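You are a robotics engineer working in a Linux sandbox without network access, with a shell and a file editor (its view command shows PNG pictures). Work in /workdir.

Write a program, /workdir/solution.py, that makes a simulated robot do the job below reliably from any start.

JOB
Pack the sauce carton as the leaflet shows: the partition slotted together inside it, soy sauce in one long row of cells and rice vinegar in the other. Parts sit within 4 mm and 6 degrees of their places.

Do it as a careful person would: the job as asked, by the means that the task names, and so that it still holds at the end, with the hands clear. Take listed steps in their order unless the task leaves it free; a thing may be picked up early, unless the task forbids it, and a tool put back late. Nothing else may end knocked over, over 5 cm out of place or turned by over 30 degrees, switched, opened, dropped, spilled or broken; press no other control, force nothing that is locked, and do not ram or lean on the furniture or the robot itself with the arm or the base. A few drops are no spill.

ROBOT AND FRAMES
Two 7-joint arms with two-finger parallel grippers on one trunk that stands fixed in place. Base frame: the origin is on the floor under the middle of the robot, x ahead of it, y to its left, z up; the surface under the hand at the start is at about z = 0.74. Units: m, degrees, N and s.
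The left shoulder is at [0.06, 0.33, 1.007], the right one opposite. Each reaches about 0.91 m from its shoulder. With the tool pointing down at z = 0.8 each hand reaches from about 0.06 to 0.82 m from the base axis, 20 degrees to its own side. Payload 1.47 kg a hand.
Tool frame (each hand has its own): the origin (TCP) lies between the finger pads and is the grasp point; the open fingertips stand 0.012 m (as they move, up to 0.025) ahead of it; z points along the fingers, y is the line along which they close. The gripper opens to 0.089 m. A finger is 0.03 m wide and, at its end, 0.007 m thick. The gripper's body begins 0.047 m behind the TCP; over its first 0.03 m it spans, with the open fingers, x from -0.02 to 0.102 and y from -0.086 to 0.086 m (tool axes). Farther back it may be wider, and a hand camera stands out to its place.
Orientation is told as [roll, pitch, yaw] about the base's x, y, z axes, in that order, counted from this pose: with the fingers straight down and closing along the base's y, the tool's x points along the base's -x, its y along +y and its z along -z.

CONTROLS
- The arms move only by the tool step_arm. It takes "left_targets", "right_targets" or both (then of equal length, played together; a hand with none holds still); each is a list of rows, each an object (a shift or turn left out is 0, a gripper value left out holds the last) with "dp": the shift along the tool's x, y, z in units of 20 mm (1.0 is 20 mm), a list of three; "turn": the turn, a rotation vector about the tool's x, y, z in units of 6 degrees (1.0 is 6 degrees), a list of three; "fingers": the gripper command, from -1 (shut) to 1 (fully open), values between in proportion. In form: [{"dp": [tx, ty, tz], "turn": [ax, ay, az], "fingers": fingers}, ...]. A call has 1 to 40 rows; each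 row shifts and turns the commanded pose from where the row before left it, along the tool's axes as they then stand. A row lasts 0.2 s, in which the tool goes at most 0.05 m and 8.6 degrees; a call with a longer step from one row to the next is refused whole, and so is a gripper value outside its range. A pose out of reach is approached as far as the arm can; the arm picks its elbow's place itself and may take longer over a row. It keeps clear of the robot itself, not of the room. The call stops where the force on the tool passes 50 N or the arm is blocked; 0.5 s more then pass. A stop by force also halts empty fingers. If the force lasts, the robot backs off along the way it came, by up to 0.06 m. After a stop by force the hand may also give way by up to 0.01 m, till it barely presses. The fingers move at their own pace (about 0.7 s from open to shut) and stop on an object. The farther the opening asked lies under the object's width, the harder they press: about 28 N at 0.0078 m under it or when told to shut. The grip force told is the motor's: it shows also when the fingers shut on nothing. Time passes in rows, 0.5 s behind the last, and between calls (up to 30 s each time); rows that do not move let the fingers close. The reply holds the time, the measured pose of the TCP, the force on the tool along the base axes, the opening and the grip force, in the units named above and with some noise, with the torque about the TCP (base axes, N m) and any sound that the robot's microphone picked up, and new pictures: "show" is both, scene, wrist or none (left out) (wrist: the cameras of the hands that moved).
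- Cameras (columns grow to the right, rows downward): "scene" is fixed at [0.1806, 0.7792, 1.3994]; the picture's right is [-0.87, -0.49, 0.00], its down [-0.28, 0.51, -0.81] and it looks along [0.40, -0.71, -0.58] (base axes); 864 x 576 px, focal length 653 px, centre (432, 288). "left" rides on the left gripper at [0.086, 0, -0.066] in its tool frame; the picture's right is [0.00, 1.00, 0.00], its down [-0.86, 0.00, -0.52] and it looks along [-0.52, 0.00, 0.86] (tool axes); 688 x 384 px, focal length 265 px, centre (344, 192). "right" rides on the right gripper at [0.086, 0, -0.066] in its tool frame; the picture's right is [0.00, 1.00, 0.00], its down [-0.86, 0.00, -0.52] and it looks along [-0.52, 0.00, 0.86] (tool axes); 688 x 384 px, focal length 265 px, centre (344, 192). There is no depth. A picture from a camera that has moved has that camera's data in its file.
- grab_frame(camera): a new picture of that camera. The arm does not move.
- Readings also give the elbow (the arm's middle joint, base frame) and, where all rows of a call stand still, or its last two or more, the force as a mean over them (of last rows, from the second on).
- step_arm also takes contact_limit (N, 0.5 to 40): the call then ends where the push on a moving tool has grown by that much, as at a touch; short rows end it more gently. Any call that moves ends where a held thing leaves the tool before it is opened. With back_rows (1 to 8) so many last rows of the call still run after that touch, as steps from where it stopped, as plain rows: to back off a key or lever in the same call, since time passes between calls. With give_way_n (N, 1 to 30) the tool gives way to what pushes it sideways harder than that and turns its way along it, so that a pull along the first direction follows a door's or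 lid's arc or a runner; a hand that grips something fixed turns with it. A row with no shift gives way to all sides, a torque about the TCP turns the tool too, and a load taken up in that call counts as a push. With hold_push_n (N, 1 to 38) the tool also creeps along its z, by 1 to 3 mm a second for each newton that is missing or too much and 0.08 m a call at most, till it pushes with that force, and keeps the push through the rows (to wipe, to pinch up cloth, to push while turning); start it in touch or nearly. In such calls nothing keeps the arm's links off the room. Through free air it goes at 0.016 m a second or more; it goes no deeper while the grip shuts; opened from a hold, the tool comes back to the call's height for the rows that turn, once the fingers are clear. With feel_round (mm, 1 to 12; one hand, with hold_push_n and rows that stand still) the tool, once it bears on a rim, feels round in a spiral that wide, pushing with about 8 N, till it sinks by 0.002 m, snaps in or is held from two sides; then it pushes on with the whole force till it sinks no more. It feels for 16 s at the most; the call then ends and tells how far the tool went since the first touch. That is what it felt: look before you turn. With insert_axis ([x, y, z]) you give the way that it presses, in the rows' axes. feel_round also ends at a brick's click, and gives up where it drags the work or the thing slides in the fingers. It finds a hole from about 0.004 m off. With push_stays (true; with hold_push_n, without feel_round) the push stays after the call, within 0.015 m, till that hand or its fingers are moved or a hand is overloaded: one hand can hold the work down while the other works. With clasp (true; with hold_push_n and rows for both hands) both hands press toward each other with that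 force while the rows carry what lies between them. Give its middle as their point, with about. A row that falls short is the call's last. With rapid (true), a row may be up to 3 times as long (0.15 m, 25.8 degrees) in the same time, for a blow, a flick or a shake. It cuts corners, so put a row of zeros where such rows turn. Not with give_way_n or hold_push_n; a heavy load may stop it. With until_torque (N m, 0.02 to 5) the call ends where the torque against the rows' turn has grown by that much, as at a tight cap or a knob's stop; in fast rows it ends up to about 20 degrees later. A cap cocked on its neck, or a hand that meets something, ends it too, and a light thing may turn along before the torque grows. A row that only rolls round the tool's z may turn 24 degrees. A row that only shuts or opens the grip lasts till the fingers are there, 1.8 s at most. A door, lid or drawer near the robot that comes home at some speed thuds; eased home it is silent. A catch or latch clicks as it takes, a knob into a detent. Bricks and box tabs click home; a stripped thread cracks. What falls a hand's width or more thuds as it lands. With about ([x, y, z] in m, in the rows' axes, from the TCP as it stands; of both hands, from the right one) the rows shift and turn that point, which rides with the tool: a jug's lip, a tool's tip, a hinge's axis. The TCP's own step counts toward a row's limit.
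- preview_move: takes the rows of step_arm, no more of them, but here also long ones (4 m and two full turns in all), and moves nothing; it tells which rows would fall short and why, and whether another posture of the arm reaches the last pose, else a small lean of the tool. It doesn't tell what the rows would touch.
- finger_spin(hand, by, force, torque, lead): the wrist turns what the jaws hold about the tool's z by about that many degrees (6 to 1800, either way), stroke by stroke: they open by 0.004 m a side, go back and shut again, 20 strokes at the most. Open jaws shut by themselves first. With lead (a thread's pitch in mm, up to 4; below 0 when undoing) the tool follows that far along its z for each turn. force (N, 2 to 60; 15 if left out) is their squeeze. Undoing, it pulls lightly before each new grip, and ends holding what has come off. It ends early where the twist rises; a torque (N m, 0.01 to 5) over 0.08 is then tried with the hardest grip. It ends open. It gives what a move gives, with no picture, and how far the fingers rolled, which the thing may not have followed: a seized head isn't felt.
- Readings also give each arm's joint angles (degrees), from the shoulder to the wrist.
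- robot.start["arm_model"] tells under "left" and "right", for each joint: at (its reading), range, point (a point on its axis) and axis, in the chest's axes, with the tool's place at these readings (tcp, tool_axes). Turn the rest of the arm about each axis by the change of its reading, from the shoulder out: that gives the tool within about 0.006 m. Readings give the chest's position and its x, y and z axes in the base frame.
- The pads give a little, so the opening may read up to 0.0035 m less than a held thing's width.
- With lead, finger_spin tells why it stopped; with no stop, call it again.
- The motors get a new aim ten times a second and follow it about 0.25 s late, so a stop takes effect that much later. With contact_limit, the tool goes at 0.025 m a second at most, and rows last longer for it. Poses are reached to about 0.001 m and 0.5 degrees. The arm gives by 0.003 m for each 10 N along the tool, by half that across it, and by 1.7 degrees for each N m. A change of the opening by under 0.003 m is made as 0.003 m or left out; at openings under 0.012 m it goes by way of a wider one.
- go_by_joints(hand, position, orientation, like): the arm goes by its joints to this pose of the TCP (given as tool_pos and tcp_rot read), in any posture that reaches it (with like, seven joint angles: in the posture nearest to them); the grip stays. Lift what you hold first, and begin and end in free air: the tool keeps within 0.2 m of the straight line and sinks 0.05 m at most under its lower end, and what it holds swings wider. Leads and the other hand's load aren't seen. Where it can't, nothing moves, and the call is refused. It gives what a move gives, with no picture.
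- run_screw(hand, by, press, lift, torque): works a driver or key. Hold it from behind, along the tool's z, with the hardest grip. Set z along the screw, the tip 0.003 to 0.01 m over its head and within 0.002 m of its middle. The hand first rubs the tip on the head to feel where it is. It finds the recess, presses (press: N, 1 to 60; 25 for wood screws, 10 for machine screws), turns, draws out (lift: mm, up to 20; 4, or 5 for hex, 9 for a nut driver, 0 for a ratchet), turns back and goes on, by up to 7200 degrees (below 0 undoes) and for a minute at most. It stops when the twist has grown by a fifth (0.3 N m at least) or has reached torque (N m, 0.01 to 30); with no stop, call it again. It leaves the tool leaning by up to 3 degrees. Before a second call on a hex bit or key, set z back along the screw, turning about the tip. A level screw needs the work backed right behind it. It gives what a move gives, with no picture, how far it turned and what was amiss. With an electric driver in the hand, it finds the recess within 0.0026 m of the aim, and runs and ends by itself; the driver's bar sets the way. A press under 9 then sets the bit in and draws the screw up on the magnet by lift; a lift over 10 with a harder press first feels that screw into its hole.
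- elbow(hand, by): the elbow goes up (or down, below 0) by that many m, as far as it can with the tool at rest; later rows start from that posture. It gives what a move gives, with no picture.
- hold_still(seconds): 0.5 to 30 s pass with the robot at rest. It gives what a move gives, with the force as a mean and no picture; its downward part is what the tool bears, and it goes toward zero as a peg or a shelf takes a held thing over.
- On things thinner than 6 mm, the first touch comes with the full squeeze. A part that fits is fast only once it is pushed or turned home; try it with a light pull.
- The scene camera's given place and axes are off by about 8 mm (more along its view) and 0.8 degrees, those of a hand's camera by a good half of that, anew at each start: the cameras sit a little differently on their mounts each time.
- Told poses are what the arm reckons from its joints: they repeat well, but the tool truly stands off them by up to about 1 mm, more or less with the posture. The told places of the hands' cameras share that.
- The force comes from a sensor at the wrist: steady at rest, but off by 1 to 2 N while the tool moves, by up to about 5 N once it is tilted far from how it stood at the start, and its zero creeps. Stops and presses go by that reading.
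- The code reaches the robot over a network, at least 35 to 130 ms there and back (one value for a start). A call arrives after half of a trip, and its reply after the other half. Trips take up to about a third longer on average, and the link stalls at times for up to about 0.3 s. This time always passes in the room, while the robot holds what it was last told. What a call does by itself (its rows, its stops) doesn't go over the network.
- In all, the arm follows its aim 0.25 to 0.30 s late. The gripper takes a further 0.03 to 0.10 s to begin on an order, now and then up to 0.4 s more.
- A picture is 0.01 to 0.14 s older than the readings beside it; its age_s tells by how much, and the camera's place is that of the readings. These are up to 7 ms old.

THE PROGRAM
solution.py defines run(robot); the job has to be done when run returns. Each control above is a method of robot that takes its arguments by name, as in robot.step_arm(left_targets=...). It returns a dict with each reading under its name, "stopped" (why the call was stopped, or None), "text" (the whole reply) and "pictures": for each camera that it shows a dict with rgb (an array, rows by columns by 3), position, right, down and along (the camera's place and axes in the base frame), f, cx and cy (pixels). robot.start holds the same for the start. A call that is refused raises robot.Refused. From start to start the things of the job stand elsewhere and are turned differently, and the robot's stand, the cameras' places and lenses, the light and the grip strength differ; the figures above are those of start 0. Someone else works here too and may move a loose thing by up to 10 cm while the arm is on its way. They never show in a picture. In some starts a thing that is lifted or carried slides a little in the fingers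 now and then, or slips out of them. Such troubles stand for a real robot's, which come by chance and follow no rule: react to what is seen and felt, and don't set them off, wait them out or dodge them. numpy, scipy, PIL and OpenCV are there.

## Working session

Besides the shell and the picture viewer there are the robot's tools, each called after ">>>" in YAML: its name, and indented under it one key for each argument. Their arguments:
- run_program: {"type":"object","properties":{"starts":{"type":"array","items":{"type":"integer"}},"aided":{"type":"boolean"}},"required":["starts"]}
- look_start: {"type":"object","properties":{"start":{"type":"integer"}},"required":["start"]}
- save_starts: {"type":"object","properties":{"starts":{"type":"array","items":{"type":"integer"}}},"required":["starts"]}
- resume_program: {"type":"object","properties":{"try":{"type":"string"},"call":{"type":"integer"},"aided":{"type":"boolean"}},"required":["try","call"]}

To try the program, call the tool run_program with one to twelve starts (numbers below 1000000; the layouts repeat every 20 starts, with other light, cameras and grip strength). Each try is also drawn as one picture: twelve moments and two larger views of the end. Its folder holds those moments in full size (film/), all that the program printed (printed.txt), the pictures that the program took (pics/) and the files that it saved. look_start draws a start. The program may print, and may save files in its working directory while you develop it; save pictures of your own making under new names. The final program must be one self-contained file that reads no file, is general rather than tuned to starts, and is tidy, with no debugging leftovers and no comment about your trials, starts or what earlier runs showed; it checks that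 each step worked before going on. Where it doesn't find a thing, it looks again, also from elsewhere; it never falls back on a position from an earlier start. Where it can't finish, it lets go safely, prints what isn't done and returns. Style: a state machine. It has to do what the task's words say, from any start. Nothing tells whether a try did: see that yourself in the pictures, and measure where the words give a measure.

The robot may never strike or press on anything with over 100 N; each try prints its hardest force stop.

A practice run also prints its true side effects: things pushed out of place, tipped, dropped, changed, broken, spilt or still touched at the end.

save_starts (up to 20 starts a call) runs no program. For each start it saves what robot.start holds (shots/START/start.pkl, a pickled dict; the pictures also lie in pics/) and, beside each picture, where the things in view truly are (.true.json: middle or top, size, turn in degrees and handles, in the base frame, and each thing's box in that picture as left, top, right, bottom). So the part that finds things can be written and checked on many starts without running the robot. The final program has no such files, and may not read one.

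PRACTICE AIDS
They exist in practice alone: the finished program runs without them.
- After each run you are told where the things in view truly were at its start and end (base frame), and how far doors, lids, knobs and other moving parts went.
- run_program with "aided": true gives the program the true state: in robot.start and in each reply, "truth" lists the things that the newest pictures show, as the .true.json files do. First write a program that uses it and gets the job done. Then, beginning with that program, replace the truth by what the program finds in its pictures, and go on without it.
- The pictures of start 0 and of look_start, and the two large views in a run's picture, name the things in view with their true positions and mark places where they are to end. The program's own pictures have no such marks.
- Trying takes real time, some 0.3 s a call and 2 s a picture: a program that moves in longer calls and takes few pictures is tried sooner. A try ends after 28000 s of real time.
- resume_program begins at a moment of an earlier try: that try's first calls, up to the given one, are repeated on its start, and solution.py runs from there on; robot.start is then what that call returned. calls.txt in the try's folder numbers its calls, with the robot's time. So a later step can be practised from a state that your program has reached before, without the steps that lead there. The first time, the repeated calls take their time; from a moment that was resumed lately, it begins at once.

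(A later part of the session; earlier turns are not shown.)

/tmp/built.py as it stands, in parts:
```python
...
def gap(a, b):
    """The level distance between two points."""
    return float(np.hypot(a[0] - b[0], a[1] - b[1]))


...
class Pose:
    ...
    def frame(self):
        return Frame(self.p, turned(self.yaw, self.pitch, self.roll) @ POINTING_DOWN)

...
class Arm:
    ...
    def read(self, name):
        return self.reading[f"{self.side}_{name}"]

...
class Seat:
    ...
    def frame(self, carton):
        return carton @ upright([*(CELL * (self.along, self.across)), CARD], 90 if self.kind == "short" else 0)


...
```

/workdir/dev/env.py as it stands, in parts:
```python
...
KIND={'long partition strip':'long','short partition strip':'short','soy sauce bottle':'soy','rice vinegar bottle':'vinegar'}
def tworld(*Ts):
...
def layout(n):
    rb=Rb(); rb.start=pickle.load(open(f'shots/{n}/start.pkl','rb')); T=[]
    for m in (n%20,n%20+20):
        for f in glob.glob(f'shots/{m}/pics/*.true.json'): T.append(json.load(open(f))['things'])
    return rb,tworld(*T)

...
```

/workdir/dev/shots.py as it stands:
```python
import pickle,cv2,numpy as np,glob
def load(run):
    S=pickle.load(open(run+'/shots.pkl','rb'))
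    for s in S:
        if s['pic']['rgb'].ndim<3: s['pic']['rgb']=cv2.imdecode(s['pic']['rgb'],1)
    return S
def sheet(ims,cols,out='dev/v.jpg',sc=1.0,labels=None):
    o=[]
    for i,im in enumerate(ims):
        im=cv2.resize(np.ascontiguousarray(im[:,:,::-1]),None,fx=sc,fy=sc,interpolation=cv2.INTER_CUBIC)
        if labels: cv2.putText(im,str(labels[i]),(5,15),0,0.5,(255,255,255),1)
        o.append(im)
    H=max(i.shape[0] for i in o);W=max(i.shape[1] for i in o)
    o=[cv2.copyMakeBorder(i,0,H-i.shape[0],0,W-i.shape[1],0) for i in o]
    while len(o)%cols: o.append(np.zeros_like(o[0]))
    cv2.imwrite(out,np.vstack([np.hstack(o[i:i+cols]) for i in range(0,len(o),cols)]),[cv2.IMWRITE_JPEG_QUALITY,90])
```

View /workdir/dev/v.jpg

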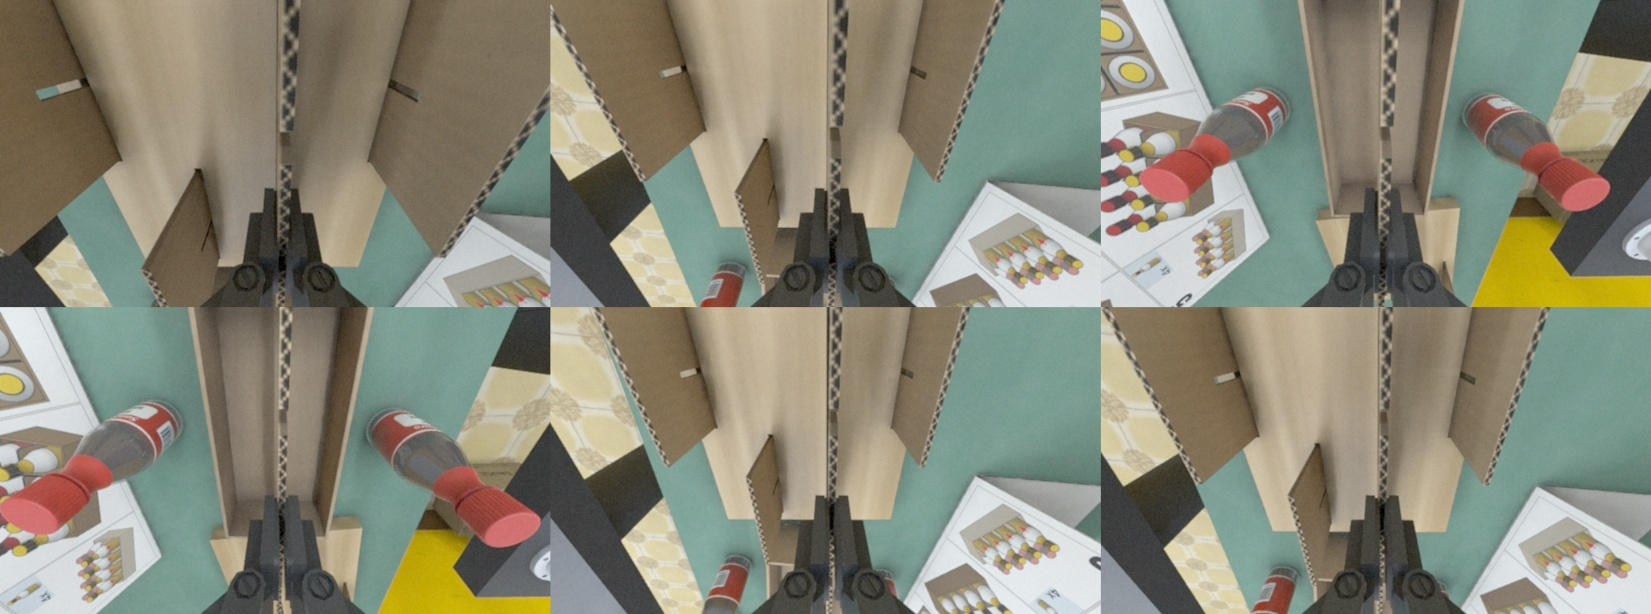

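>>> resume_program:
  try: "019_start71"
  call: 80
  aided: true

```text
start 71: the program ran to its end; ended at 164 s after 2 calls; force stops 0; side effects: sauce cross is still touched; picture: runs/021_start71/film.png
truly, at the start (base frame, m): open sauce carton middle [0.476, -0.026, 0.773], turned 177.0 degrees; long partition strip middle [0.58, 0.234, 0.795], turned -63.0 degrees; short partition strip middle [0.552, 0.155, 0.795], turned -63.0 degrees; short partition strip middle [0.612, 0.315, 0.795], turned -63.0 degrees; short partition strip middle [0.451, 0.234, 0.795], turned -63.0 degrees; soy sauce bottle middle [0.406, -0.332, 0.815], turned -99.0 degrees; soy sauce bottle middle [0.515, -0.405, 0.815], turned -14.0 degrees; soy sauce bottle middle [0.61, -0.336, 0.815], turned 114.0 degrees; soy sauce bottle middle [0.64, -0.106, 0.815], turned 178.0 degrees; rice vinegar bottle middle [0.445, -0.525, 0.815], turned -21.0 degrees; rice vinegar bottle middle [0.816, -0.41, 0.815], turned -143.0 degrees; rice vinegar bottle middle [0.536, -0.177, 0.815], turned -46.0 degrees; rice vinegar bottle middle [0.603, -0.458, 0.815], turned 84.0 degrees; strip holder middle [0.558, 0.223, 0.753], turned -63.0 degrees
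truly, at the end (base frame, m): open sauce carton middle [0.477, -0.026, 0.773], turned 177.0 degrees; long partition strip middle [0.477, 0.002, 0.779], turned -3.0 degrees; short partition strip middle [0.476, -0.025, 0.825], turned -92.0 degrees; short partition strip middle [0.612, 0.315, 0.795], turned -63.0 degrees; short partition strip middle [0.451, 0.234, 0.795], turned -63.0 degrees; soy sauce bottle middle [0.406, -0.332, 0.815], turned -99.0 degrees; soy sauce bottle middle [0.515, -0.405, 0.815], turned -14.0 degrees; soy sauce bottle middle [0.61, -0.336, 0.815], turned 114.0 degrees; soy sauce bottle middle [0.64, -0.106, 0.815], turned 178.0 degrees; rice vinegar bottle middle [0.445, -0.525, 0.815], turned -21.0 degrees; rice vinegar bottle middle [0.816, -0.41, 0.815], turned -143.0 degrees; rice vinegar bottle middle [0.536, -0.177, 0.815], turned -46.0 degrees; rice vinegar bottle middle [0.603, -0.458, 0.815], turned 84.0 degrees; strip holder middle [0.558, 0.223, 0.753], turned -63.0 degrees; leaflet middle [0.869, -0.133, 0.873], turned -97.0 degrees
```

```bash
cd /workdir && cat > /tmp/t13.py <<'E'
exec(open('dev/env.py').read())
for run in sorted(glob.glob('runs/01[789]_*')):
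    if not os.path.exists(run+'/shots.pkl'): continue
    S=pickle.load(open(run+'/shots.pkl','rb')); n=int(run.split('start')[1]); W0=layout(n%20)[1]; out=[]
    W=tworld(*[s['truth'] for s in S[:14]])
    for p in W.parts:
        d=min(gap(p.frame.p,q.frame.p) for q in W0.parts if q.kind==p.kind)
        if d>0.004: out.append((p.kind,round(d,3)))
    for k in('carton','holder','leaflet'):
        a,b=getattr(W,k),getattr(W0,k)
        if a and b and gap(a.p,b.p)>0.004: out.append((k,round(gap(a.p,b.p),3)))
    # slides: when
    sl=[]
    for i,s in enumerate(S):
        if s['tag'].startswith('carry') and i>2 and S[i-1]['tag'].startswith('pick'):
            h=[]
            for j in (i-1,i,i+1):
                kind=s['tag'].split()[1]; c=[t for t in S[j]['truth'] if KIND.get(t['name'])==kind]
                if not c: break
                t=min(c,key=lambda t:np.linalg.norm(np.array(t['centre'])-S[j]['p'])); h.append(S[j]['p'][2]-t['centre'][2])
            if len(h)==3 and h[2]-h[0]>0.0025: sl.append('%s %.0f/%.0f'%(kind[:3],(h[1]-h[0])*1e3,(h[2]-h[0])*1e3))
    print(n,out,sl[:8])
E
python3 /tmp/t13.py
```

```text
41 [] []
42 [] ['lon -0/8', 'vin 31/32']
63 [] ['sho -1/5', 'vin -0/5']
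64 [] ['soy 22/21']
65 [] ['vin -1/5', 'vin 0/3']
66 [] ['soy -0/4']
69 [] []
70 [] []
76 [] ['soy 13/13', 'soy 5/5', 'soy 27/27', 'soy -0/7']
78 [] ['sho 0/324']
67 [] []
68 [] []
71 [] ['sho 29/267', 'soy -1/5', 'soy -0/7', 'soy 0/5', 'soy 26/25', 'soy -0/6']
72 [] []
74 [] ['soy -0/6', 'vin 19/19', 'vin -1/12']
75 [] []
77 [] []
79 [] ['sho -0/6', 'vin -1/3']
```

```bash
cd /workdir && ls dev dev/src && wc -l dev/src/* && cat dev/build.sh && cat dev/src/a_head.py dev/src/b_arm.py
```

```text
dev:
aided1.py
aided2.py
brief.sh
build.sh
cond.py
env.py
exp.sh
exp_head.py
exp_posture.py
exp_release.py
layouts.py
lib0.py
lib1.py
m0.jpg
m12.jpg
m16.jpg
m4.jpg
m8.jpg
mont.py
shots.py
src
src_old
sub.py
v.jpg
view.py
wrap.py

dev/src:
a_head.py
b_arm.py
c_world.py
d_view.py
d_vsearch.py
e_grip.py
e_plan.py
f_packer.py
  156 dev/src/a_head.py
  159 dev/src/b_arm.py
  165 dev/src/c_world.py
  270 dev/src/d_view.py
  153 dev/src/d_vsearch.py
   63 dev/src/e_grip.py
  200 dev/src/e_plan.py
  484 dev/src/f_packer.py
 1650 total
#!/bin/bash
cd /workdir; cat dev/src/*.py > /tmp/final.py
if [ "$1" == final ]; then cp /tmp/final.py solution.py; else cat /tmp/final.py dev/wrap.py $2 > solution.py; fi
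python3 -m pyflakes /tmp/final.py 2>/dev/null; python3 -c "import ast;ast.parse(open('solution.py').read())"; wc -l solution.py
"""Pack the sauce carton: slot the partition together inside it, then fill one long
row of cells with soy sauce and the other with rice vinegar.

Lengths are in metres and angles in degrees, in the robot's base frame unless a name
says otherwise.
"""
import itertools
from dataclasses import dataclass, field, replace
from enum import Enum, auto
from functools import cached_property

import cv2
import numpy as np
from scipy import ndimage
from scipy.optimize import least_squares
from scipy.spatial.transform import Rotation

# ----------------------------------------------------------------------------------
# The things and the gripper
# ----------------------------------------------------------------------------------
TABLE = 0.74                       # height of the table top
CARD = 0.004                       # thickness of the carton's and the strips' card
CARTON = np.array([0.229, 0.117, 0.066])
STRIP_LENGTH = {"long": 0.219, "short": 0.107}
STRIP_HEIGHT = 0.090
CELL = np.array([0.05625, 0.0565])  # distance between cells, along and across the carton
HOLDER = np.array([0.250, 0.215, 0.026])
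HOLDER_SLOTS = [("long", [0.0, 0.025, 0.010]), ("short", [0.058, -0.035, 0.010]),
                ("short", [-0.058, -0.090, 0.010]), ("short", [-0.058, 0.090, 0.010])]
BOTTLE_HEIGHT = 0.150
BOTTLE_RADIUS = 0.024
CAP_RADIUS = 0.0133
BOTTLE_PROFILE = np.array([[0.000, BOTTLE_RADIUS], [0.072, BOTTLE_RADIUS], [0.090, 0.0210], [0.108, 0.0150],
                           [0.120, 0.0115], [0.128, CAP_RADIUS], [BOTTLE_HEIGHT, CAP_RADIUS]])
LEAFLET = np.array([0.420, 0.152, 0.265])   # width, and the depth and height of its slope
LEAFLET_BASE = np.array([0.420, 0.193, 0.004])
FULL_OPENING = 0.0888

SAUCES = ("soy", "vinegar")
NAMES = {"long": "long strip", "short": "short strip", "soy": "soy sauce bottle", "vinegar": "rice vinegar bottle"}

ORIGIN = np.zeros(3)
UP = np.array([0.0, 0.0, 1.0])
POINTING_DOWN = np.diag([-1.0, 1.0, -1.0])


class Setback(Exception):
    """A step did not work; the state machine looks again and retries."""


# ----------------------------------------------------------------------------------
# Geometry
# ----------------------------------------------------------------------------------
def heading(angle):
    """The level unit vector at this angle from the x axis."""
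    return np.array([np.cos(np.radians(angle)), np.sin(np.radians(angle)), 0.0])


def bearing(vector):
    return float(np.degrees(np.arctan2(vector[1], vector[0])))


def wrap(angle, period=360.0):
    return (angle + period / 2) % period - period / 2


def unit(vectors):
    return vectors / np.maximum(np.linalg.norm(vectors, axis=-1, keepdims=True), 1e-12)


def at_height(point, z):
    return np.array([point[0], point[1], z])


def gap(a, b):
    """The level distance between two points."""
    return float(np.hypot(a[0] - b[0], a[1] - b[1]))


def turned(yaw=0.0, pitch=0.0, roll=0.0):
    cy, cp, cr = np.cos(np.radians([yaw, pitch, roll]))
    sy, sp, sr = np.sin(np.radians([yaw, pitch, roll]))
    return np.array([[cy * cp, cy * sp * sr - sy * cr, cy * sp * cr + sy * sr],
                     [sy * cp, sy * sp * sr + cy * cr, sy * sp * cr - cy * sr],
                     [-sp, cp * sr, cp * cr]])


@dataclass(frozen=True, eq=False)
class Frame:
    """A rigid placement: origin p, and axes in the columns of R."""
    p: np.ndarray
    R: np.ndarray

    def __matmul__(self, other):
        return Frame(self.p + self.R @ other.p, self.R @ other.R)

    def inverse(self):
        return Frame(-self.R.T @ self.p, self.R.T)

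    def to_world(self, points):
        return np.asarray(points) @ self.R.T + self.p

    def to_local(self, points):
        return (np.asarray(points) - self.p) @ self.R

    @property
    def yaw(self):
        return bearing(self.R[:, 0])

    @property
    def lean(self):
        return float(np.degrees(np.arccos(np.clip(self.R[2, 2], -1, 1))))


def upright(point, yaw=0.0):
    return Frame(np.asarray(point, float), turned(yaw))


@dataclass(frozen=True, eq=False)
class Pose:
    """A pose of a hand. The yaw is not wrapped, so it also tells how the wrist is
    wound; the pitch tips the fingers toward the side that the camera is on."""
    p: np.ndarray
    yaw: float
    pitch: float = 0.0
    roll: float = 0.0

    @property
    def frame(self):
        return Frame(self.p, turned(self.yaw, self.pitch, self.roll) @ POINTING_DOWN)

    def shifted(self, shift):
        return replace(self, p=self.p + shift)

    def at_height(self, z):
        return replace(self, p=at_height(self.p, z))

    def toward(self, other, share):
        return Pose(*(a + share * (b - a) for a, b in zip(vars(self).values(), vars(other).values())))


def pose_of(frame, near_yaw):
    roll, pitch, yaw = Rotation.from_matrix(frame.R @ POINTING_DOWN).as_euler("xyz", degrees=True)
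    return Pose(frame.p, near_yaw + wrap(yaw - near_yaw), pitch, roll)


def waypoints(poses, step, turn):
    """The poses along a path, at most `step` and `turn` apart, without the first."""
    out = []
    for a, b in zip(poses, poses[1:]):
        angle = np.linalg.norm([b.yaw - a.yaw, b.pitch - a.pitch, b.roll - a.roll])
        count = max(1, int(np.ceil(max(np.linalg.norm(b.p - a.p) / step, angle / turn))))
        out += [a.toward(b, (k + 1) / count) for k in range(count)]
    return out


# ----------------------------------------------------------------------------------
# Arms
# ----------------------------------------------------------------------------------
class Arm:
    """One arm: what it can reach, and moves that check where they ended."""

    MAX_ROWS = 40
    WIND_MARGIN = 20.0

    def __init__(self, robot, side):
        self.robot, self.side = robot, side
        self.sign = 1.0 if side == "left" else -1.0
        model = robot.start["arm_model"][side]
        joints = np.array(model["point"])
        axis = np.array(model["axis"][6])
        lever = np.array(model["tcp"]) - joints[5]
        self.shoulder = joints[0] + robot.start["chest position"]
        self.span = np.linalg.norm(joints[3] - joints[1]) + np.linalg.norm(joints[4] - joints[3])
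        self.tool_length = abs(lever @ axis)
        self.wrist_offset = np.linalg.norm(np.cross(lever, axis))
        self.reading = robot.start
        start = self.tool
        self.aim = pose_of(start, self.yaw_for(start.p, self.read("joint angles")[6] + 180.0))
        self.mount = start.inverse() @ told_camera(robot.start["pictures"][side])
        self.calibrated = False

    def read(self, name):
        return self.reading[f"{self.side}_{name}"]

    @property
    def tool(self):
        roll, pitch, yaw = self.read("tcp_rot")
        return Frame(np.array(self.read("tool_pos")), turned(yaw, pitch, roll) @ POINTING_DOWN)

    @property
    def pose(self):
        return pose_of(self.tool, self.aim.yaw)

    @property
    def opening(self):
        return self.read("width")

    # The wind is the hand's yaw counted from the wrist's end stop, where the camera
    # faces the shoulder; at 180 the camera is on the far side.
    def yaw_for(self, point, wind):
        return bearing(point - self.shoulder) + self.sign * wind

    def wind(self, pose):
        return self.sign * (pose.yaw - bearing(pose.p - self.shoulder))

    def unwound(self, pose):
        """The same pose with the yaw at which the wrist can take it."""
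        return replace(pose, yaw=self.yaw_for(pose.p, self.wind(pose) % 360.0))

    def slack(self, pose):
        """How much farther the arm could stretch in this pose; below 0 it can't take it."""
        if not self.WIND_MARGIN <= self.wind(pose) <= 360.0 - self.WIND_MARGIN:
            return -1.0
        axis = pose.frame.R[:, 2]
        root = pose.p - self.tool_length * axis - self.shoulder
        along = root @ axis
        wrist = np.hypot(along, np.linalg.norm(root - along * axis) - self.wrist_offset)
        if wrist < 0.17 or gap(root, (0, 0)) < 0.16:
            return -1.0
        return self.span - 0.008 - wrist

    def rows(self, poses, step, turn):
        rows, last = [], self.aim.frame
        for pose in waypoints([self.aim, *poses], step, turn):
            change = last.inverse() @ pose.frame
            spin = Rotation.from_matrix(change.R).as_rotvec(degrees=True)
            rows.append(({"dp": list(change.p / 0.02), "turn": list(spin / 6.0)}, pose))
            last = pose.frame
        return rows

    def send(self, rows, **options):
        self.reading = self.robot.step_arm(**{f"{self.side}_targets": rows}, **options)
        return self.reading["stopped"]

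    def go(self, *poses, speed=0.2, opening=None, touch=None):
        """Move through the poses. With `touch` (N), stop at a push that strong and
        return True. Any other stop, or a miss of the last pose, is a setback."""
        rows = self.rows(poses, speed * 0.2, 8.0)
        if opening is not None:
            rows[0][0]["fingers"] = 2 * opening / FULL_OPENING - 1
        options = {"contact_limit": touch} if touch else {}
        for first in range(0, len(rows), self.MAX_ROWS):
            batch = rows[first:first + self.MAX_ROWS]
            stopped = self.send([row for row, _ in batch], **options)
            path = [self.aim] + [pose for _, pose in batch]
            nearest = min(path, key=self.miss)
            if touch and stopped and "as much as was asked" in stopped:
                self.aim = replace(nearest, p=self.tool.p)
                return True
            if not stopped and self.miss(path[-1]) > 0.004:
                stopped = self.send([{}, {}])
            if stopped or self.miss(path[-1]) > 0.006:
                self.aim = pose_of(self.tool, nearest.yaw)
                raise Setback(f"the {self.side} arm did not get to its pose: {stopped or 'out of reach'}")
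            if "approached as far" in self.reading["text"]:
                path[-1] = pose_of(self.tool, path[-1].yaw)
            self.aim = path[-1]
        return False

    def miss(self, pose):
        """How far the hand is from a pose, with a turn counted at 0.1 m from the tool."""
        tool, wanted = self.tool, pose.frame
        return np.linalg.norm(tool.p - wanted.p) + 0.07 * np.linalg.norm(tool.R - wanted.R)

    def corrected(self, pose):
        """The aim that makes up for the arm's present sag on the way to a near pose."""
        now, aim = self.pose, self.aim
        return Pose(pose.p + aim.p - now.p, pose.yaw + aim.yaw - now.yaw,
                    pose.pitch + aim.pitch - now.pitch, pose.roll + aim.roll - now.roll)

    def settle(self, pose):
        """Go to a near pose, and once more by what the readings say is still missing."""
        self.go(self.corrected(pose), speed=0.1)
        if self.miss(pose) > 0.0004:
            self.go(self.corrected(pose), speed=0.1)

    def set_fingers(self, opening):
        """Open or shut the fingers, and wait until they are at rest."""
        self.send([{"fingers": 2 * opening / FULL_OPENING - 1}])
        for _ in range(3):
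            before = self.opening
            if abs(before - opening) < 0.002 or self.read("grasp_force") > 10:
                break
            self.send([{}])
        if self.reading["stopped"]:
            self.aim = self.pose

    def wait(self, seconds):
        self.reading = self.robot.hold_still(seconds=seconds)

    def look(self):
        self.send([{}], show="wrist")
        return View(self.reading["pictures"][self.side], self.tool, self.opening, self.mount, self.side)

    def rest_pose(self, pitch=0.0):
        """Out of the other arm's way and high over everything."""
        point = np.array([0.30, 0.50 * self.sign, 1.10])
        return Pose(point, self.yaw_for(point, 180), pitch)

    def straighten(self):
        """Go to the rest pose by the joints, into the posture with the elbow on top."""
        pose, joints = self.rest_pose(), self.read("joint angles")
        like = [-self.sign * bearing(pose.p - self.shoulder), joints[1], 0, joints[3], 0, joints[5], 0]
        self.reading = self.robot.go_by_joints(hand=self.side, position=list(pose.p),
                                               orientation=[0, 0, wrap(pose.yaw)], like=like)
        self.aim = pose if self.miss(pose) < 0.005 else pose_of(self.tool, pose.yaw)

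    def raise_elbow(self):
        """Keep the elbow on top: when it swings out, the shoulder joint runs to its stop."""
        wrist = self.tool.to_world(-self.tool_length * UP) - self.shoulder
        if abs((self.read("elbow") - self.shoulder) @ np.cross(UP, unit(at_height(wrist, 0)))) > 0.05:
            self.reading = self.robot.elbow(hand=self.side, by=0.2)
```

```bash
cd /workdir && cat dev/src/c_world.py dev/src/e_grip.py
```

```text
# ----------------------------------------------------------------------------------
# What is on the table, and what a hand may run into
# ----------------------------------------------------------------------------------
@dataclass(frozen=True)
class Seat:
    """The place of a part in the carton, counted in cells from the carton's middle."""
    kind: str
    along: float = 0.0
    across: float = 0.0

    def frame(self, carton):
        return carton @ upright([*(CELL * (self.along, self.across)), CARD], 90 if self.kind == "short" else 0)


SEATS = ([Seat("long")] + [Seat("short", along) for along in (0, 1, -1)]
         + [Seat(kind, along, across) for kind, across in zip(SAUCES, (0.5, -0.5)) for along in (1.5, 0.5, -0.5, -1.5)])


@dataclass(eq=False)
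class Part:
    """A strip or a bottle. Its frame stands in the middle of its foot, z up, and for a
    strip x along its length. It has a seat once it is packed."""
    kind: str
    frame: Frame
    seat: Seat = None

    @property
    def is_strip(self):
        return self.kind in STRIP_LENGTH

    @property
    def is_lying(self):
        return self.frame.lean > 20

    @property
    def size(self):
        return np.array([STRIP_LENGTH[self.kind], CARD, STRIP_HEIGHT])

    def balls(self):
        """Balls (x, y, z, radius) in its own frame that together stand for its shape."""
        if self.is_strip:
            half = STRIP_LENGTH[self.kind] / 2 - CARD
            return np.array([[x, 0, z, CARD] for x in np.linspace(-half, half, 9)
                             for z in np.linspace(CARD, STRIP_HEIGHT - CARD, 4)])
        foot = [[*(0.018 * heading(a))[:2], 0.006, 0.006] for a in range(0, 360, 45)]
        body = [[0, 0, z, BOTTLE_RADIUS] for z in (0.024, 0.05, 0.075)]
        return np.array(foot + body + [[0, 0, z, 0.016] for z in (0.110, 0.138)])

    def hulls(self):
        """The corners of convex bodies that together stand for its shape."""
        if self.is_strip:
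            return [box_corners(self.frame, self.size)]
        rings = [[r * heading(a) + z * UP for a in range(0, 360, 30)] for z, r in BOTTLE_PROFILE]
        return [self.frame.to_world(np.vstack(piece)) for piece in (rings[:4], rings[3:])]

    def distance(self, points):
        if self.is_strip:
            return box_distance(points, self.frame, self.size)
        local = self.frame.to_local(points)
        side = np.hypot(local[:, 0], local[:, 1]) - np.interp(local[:, 2], *BOTTLE_PROFILE.T)
        end = np.abs(local[:, 2] - BOTTLE_HEIGHT / 2) - BOTTLE_HEIGHT / 2
        return np.hypot(np.maximum(side, 0), np.maximum(end, 0)) + np.minimum(np.maximum(side, end), 0)


def box_distance(points, foot, size):
    """The signed distance from a box whose bottom face is centred on the frame `foot`."""
    over = np.abs(foot.to_local(points) - size[2] / 2 * UP) - size / 2
    return np.linalg.norm(np.maximum(over, 0), axis=1) + np.minimum(over.max(axis=1), 0)


def box_corners(foot, size):
    return foot.to_world(size * np.array(list(itertools.product((-0.5, 0.5), (-0.5, 0.5), (0, 1)))))


def carton_walls(carton):
    length, width, height = CARTON
    return ([(carton @ upright([0, side * (width - CARD) / 2, 0]), np.array([length, CARD, height]))
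             for side in (1, -1)]
            + [(carton @ upright([side * (length - CARD) / 2, 0, 0]), np.array([CARD, width, height]))
               for side in (1, -1)])


def leaflet_boxes(leaflet):
    """The slanted board and its base; the leaflet's frame is on its front foot, y to its back."""
    slope = np.degrees(np.arctan2(LEAFLET[1], LEAFLET[2]))
    return [(leaflet @ Frame(ORIGIN, turned(roll=-slope)), np.array([LEAFLET[0], 0.008, np.hypot(*LEAFLET[1:])])),
            (leaflet @ upright([0, LEAFLET_BASE[1] / 2, 0]), LEAFLET_BASE)]


def fingertip(opening):
    """How far the fingertips stand ahead of the tool point."""
    return 0.025 - 0.013 * (opening / FULL_OPENING) ** 2


def gripper_balls(opening):
    """Balls (x, y, z, radius) in the tool frame that stand for the gripper and its camera."""
    half, tip = opening / 2, fingertip(opening)
    finger = [[x, half + r, tip - back, r] for x in (-0.011, 0, 0.011)
              for back, r in ((0.004, 0.004), (0.014, 0.005), (0.026, 0.006), (0.038, 0.007))]
    links = [[x, half + 0.014, tip - 0.052, 0.011] for x in (-0.008, 0.008)]
    links += [[0, 0.028 + 0.7 * half, tip - 0.076, 0.021], [0, 0.038 + 0.5 * half, -0.075, 0.026],
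              [0, 0.018, -0.105, 0.040], [0, 0.018, -0.140, 0.040]]
    side = np.array(finger + links)
    rest = [[0.094, 0, -0.079, 0.028], [0.065, 0, -0.110, 0.020], [-0.060, 0, -0.135, 0.030],
            [0, 0, -0.190, 0.050], [0, 0, -0.250, 0.065]]
    return np.vstack([side, side * [1, -1, 1, 1], rest])


def moved_balls(frame, balls):
    return np.column_stack([frame.to_world(balls[:, :3]), balls[:, 3]])


@dataclass
class World:
    """Where the things were last seen. `bare` lists points with bare table around them."""
    carton: Frame = None
    holder: Frame = None
    leaflet: Frame = None
    parts: list = field(default_factory=list)
    bare: list = field(default_factory=list)

    def loose(self, *kinds):
        return [part for part in self.parts if part.kind in kinds and not part.seat]

    def packed(self):
        return [part for part in self.parts if part.seat]

    def open_seats(self):
        return [seat for seat in SEATS if all(part.seat != seat for part in self.parts)]

    def move_carton(self, carton):
        """Take in a new place of the carton; what is packed goes with it. While it is
        empty, its y axis (the side of the soy sauce) points away from the robot."""
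        if self.packed():
            carton = upright(carton.p, self.carton.yaw + wrap(carton.yaw - self.carton.yaw, 180))
            for part in self.packed():
                part.frame = carton @ self.carton.inverse() @ part.frame
        elif carton.R[:, 1] @ heading(20) < 0:
            carton = carton @ upright(ORIGIN, 180)
        self.carton = carton

    def boxes(self):
        return ((carton_walls(self.carton) if self.carton else [])
                + ([(self.holder, HOLDER)] if self.holder else [])
                + (leaflet_boxes(self.leaflet) if self.leaflet else []))

    def without(self, *parts):
        return replace(self, parts=[part for part in self.parts if part not in parts])

    def hulls(self):
        return [box_corners(*box) for box in self.boxes()] + [hull for part in self.parts for hull in part.hulls()]

    def clearance(self, balls):
        """The smallest gap between these balls and anything on the table."""
        points = balls[:, :3]
        distances = [points[:, 2] - TABLE]
        distances += [box_distance(points, *box) for box in self.boxes()]
        distances += [part.distance(points) for part in self.parts]
        return float((np.min(distances, axis=0) - balls[:, 3]).min())

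    def clearance_along(self, poses, balls):
        steps = [poses[0]] + waypoints(poses, 0.012, 6.0)
        return self.clearance(np.vstack([moved_balls(pose.frame, balls) for pose in steps]))


# ----------------------------------------------------------------------------------
# Following a part in the hand
# ----------------------------------------------------------------------------------
def surface_lines(part, toward):
    """Lines of points on a part, in its own frame, that a camera on the side `toward`
    sees: along a strip's top edge, or up a bottle and over its cap."""
    if part.is_strip:
        half = STRIP_LENGTH[part.kind] / 2
        return np.array([[[x, y, STRIP_HEIGHT] for x in np.arange(-half, half, 0.0007)] for y in (-0.001, 0, 0.001)])
    side = [(np.interp(z, *BOTTLE_PROFILE.T), z) for z in np.arange(0.002, BOTTLE_HEIGHT, 0.001)]
    top = [(r, BOTTLE_HEIGHT) for r in np.arange(CAP_RADIUS, -CAP_RADIUS - 0.002, -0.001)]
    return np.array([[r * heading(bearing(toward) + turn * np.sign(r)) + z * UP for r, z in side + top]
                     for turn in (-30, -15, 0, 15, 30)])


class Grip:
    """A part in a hand; `held` is its frame in the tool frame. A slide in the fingers
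    shows against the picture that was taken when they shut."""

    def __init__(self, part, held, view):
        self.part, self.held, self.first = part, held, held
        self.slide = self.tilt = 0.0
        self.failures = 0
        lines = surface_lines(part, held.R[0])
        self.lines = held.to_world(lines)
        pixels = view.project(view.tool.to_world(self.lines))
        inside = ((pixels > 4) & (pixels < np.array(view.rgb.shape[1::-1]) - 5)).all(axis=-1)
        way = unit(view.mount.p - self.lines)
        rays = self.lines[..., None, :] + np.arange(0.004, 0.13, 0.006)[:, None] * way[..., None, :]
        hidden = Part(part.kind, held).distance(rays.reshape(-1, 3)).reshape(rays.shape[:-1]).min(axis=-1) < 0.0005
        self.seen = inside & ~hidden
        self.looks = self.sample(view, self.lines[None])[0]

    def sample(self, view, placed):
        """The changes of colour along the lines, as a unit vector for each placing of them."""
        pixels = view.project(view.tool.to_world(placed)).astype(np.float32)
        values = cv2.remap(view.log_colour, pixels.reshape(len(pixels), -1, 2), None, cv2.INTER_LINEAR)
        values = values.reshape(*pixels.shape[:-1], 3)
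        steps = np.tanh((values[:, :, 2:] - values[:, :, :-2]) / 0.3) * (self.seen[:, 2:] & self.seen[:, :-2])[..., None]
        return unit(steps.reshape(len(steps), -1))

    def follow(self, view):
        """Update `held` from a new picture. False if the part can't be made out in it."""
        down = -self.first.R[:, 2]
        sideways = np.cross([0, 1, 0], down)
        if self.part.is_strip:
            ranges = np.arange(-3, 3.1, 0.5), np.arange(-3, 14.1, 0.5), np.arange(-3, 3.1, 0.5)
        else:
            ranges = [0.0], np.arange(-2, 30.1, 1.0), np.arange(-8, 8.1, 0.5)
        tried = np.array(list(itertools.product(*ranges)))
        for _ in range(2):
            moves = [Frame((shift * sideways + drop * down) / 1000, turned(pitch=tilt)) for shift, drop, tilt in tried]
            scores = self.sample(view, np.array([move.to_world(self.lines) for move in moves])) @ self.looks
            best = np.argmax(scores - np.abs(tried) @ [0.01, 0.002, 0.01])
            found = tried[best]
            tried = found + np.array(list(itertools.product(*(np.linspace(-0.5, 0.5, 7) * (len(r) > 1) for r in ranges))))
        self.score = scores[best]
        if scores[best] < 0.45:
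            return False
        self.held, self.slide, self.tilt = moves[best] @ self.first, found[1] / 1000, found[2]
        return True
```

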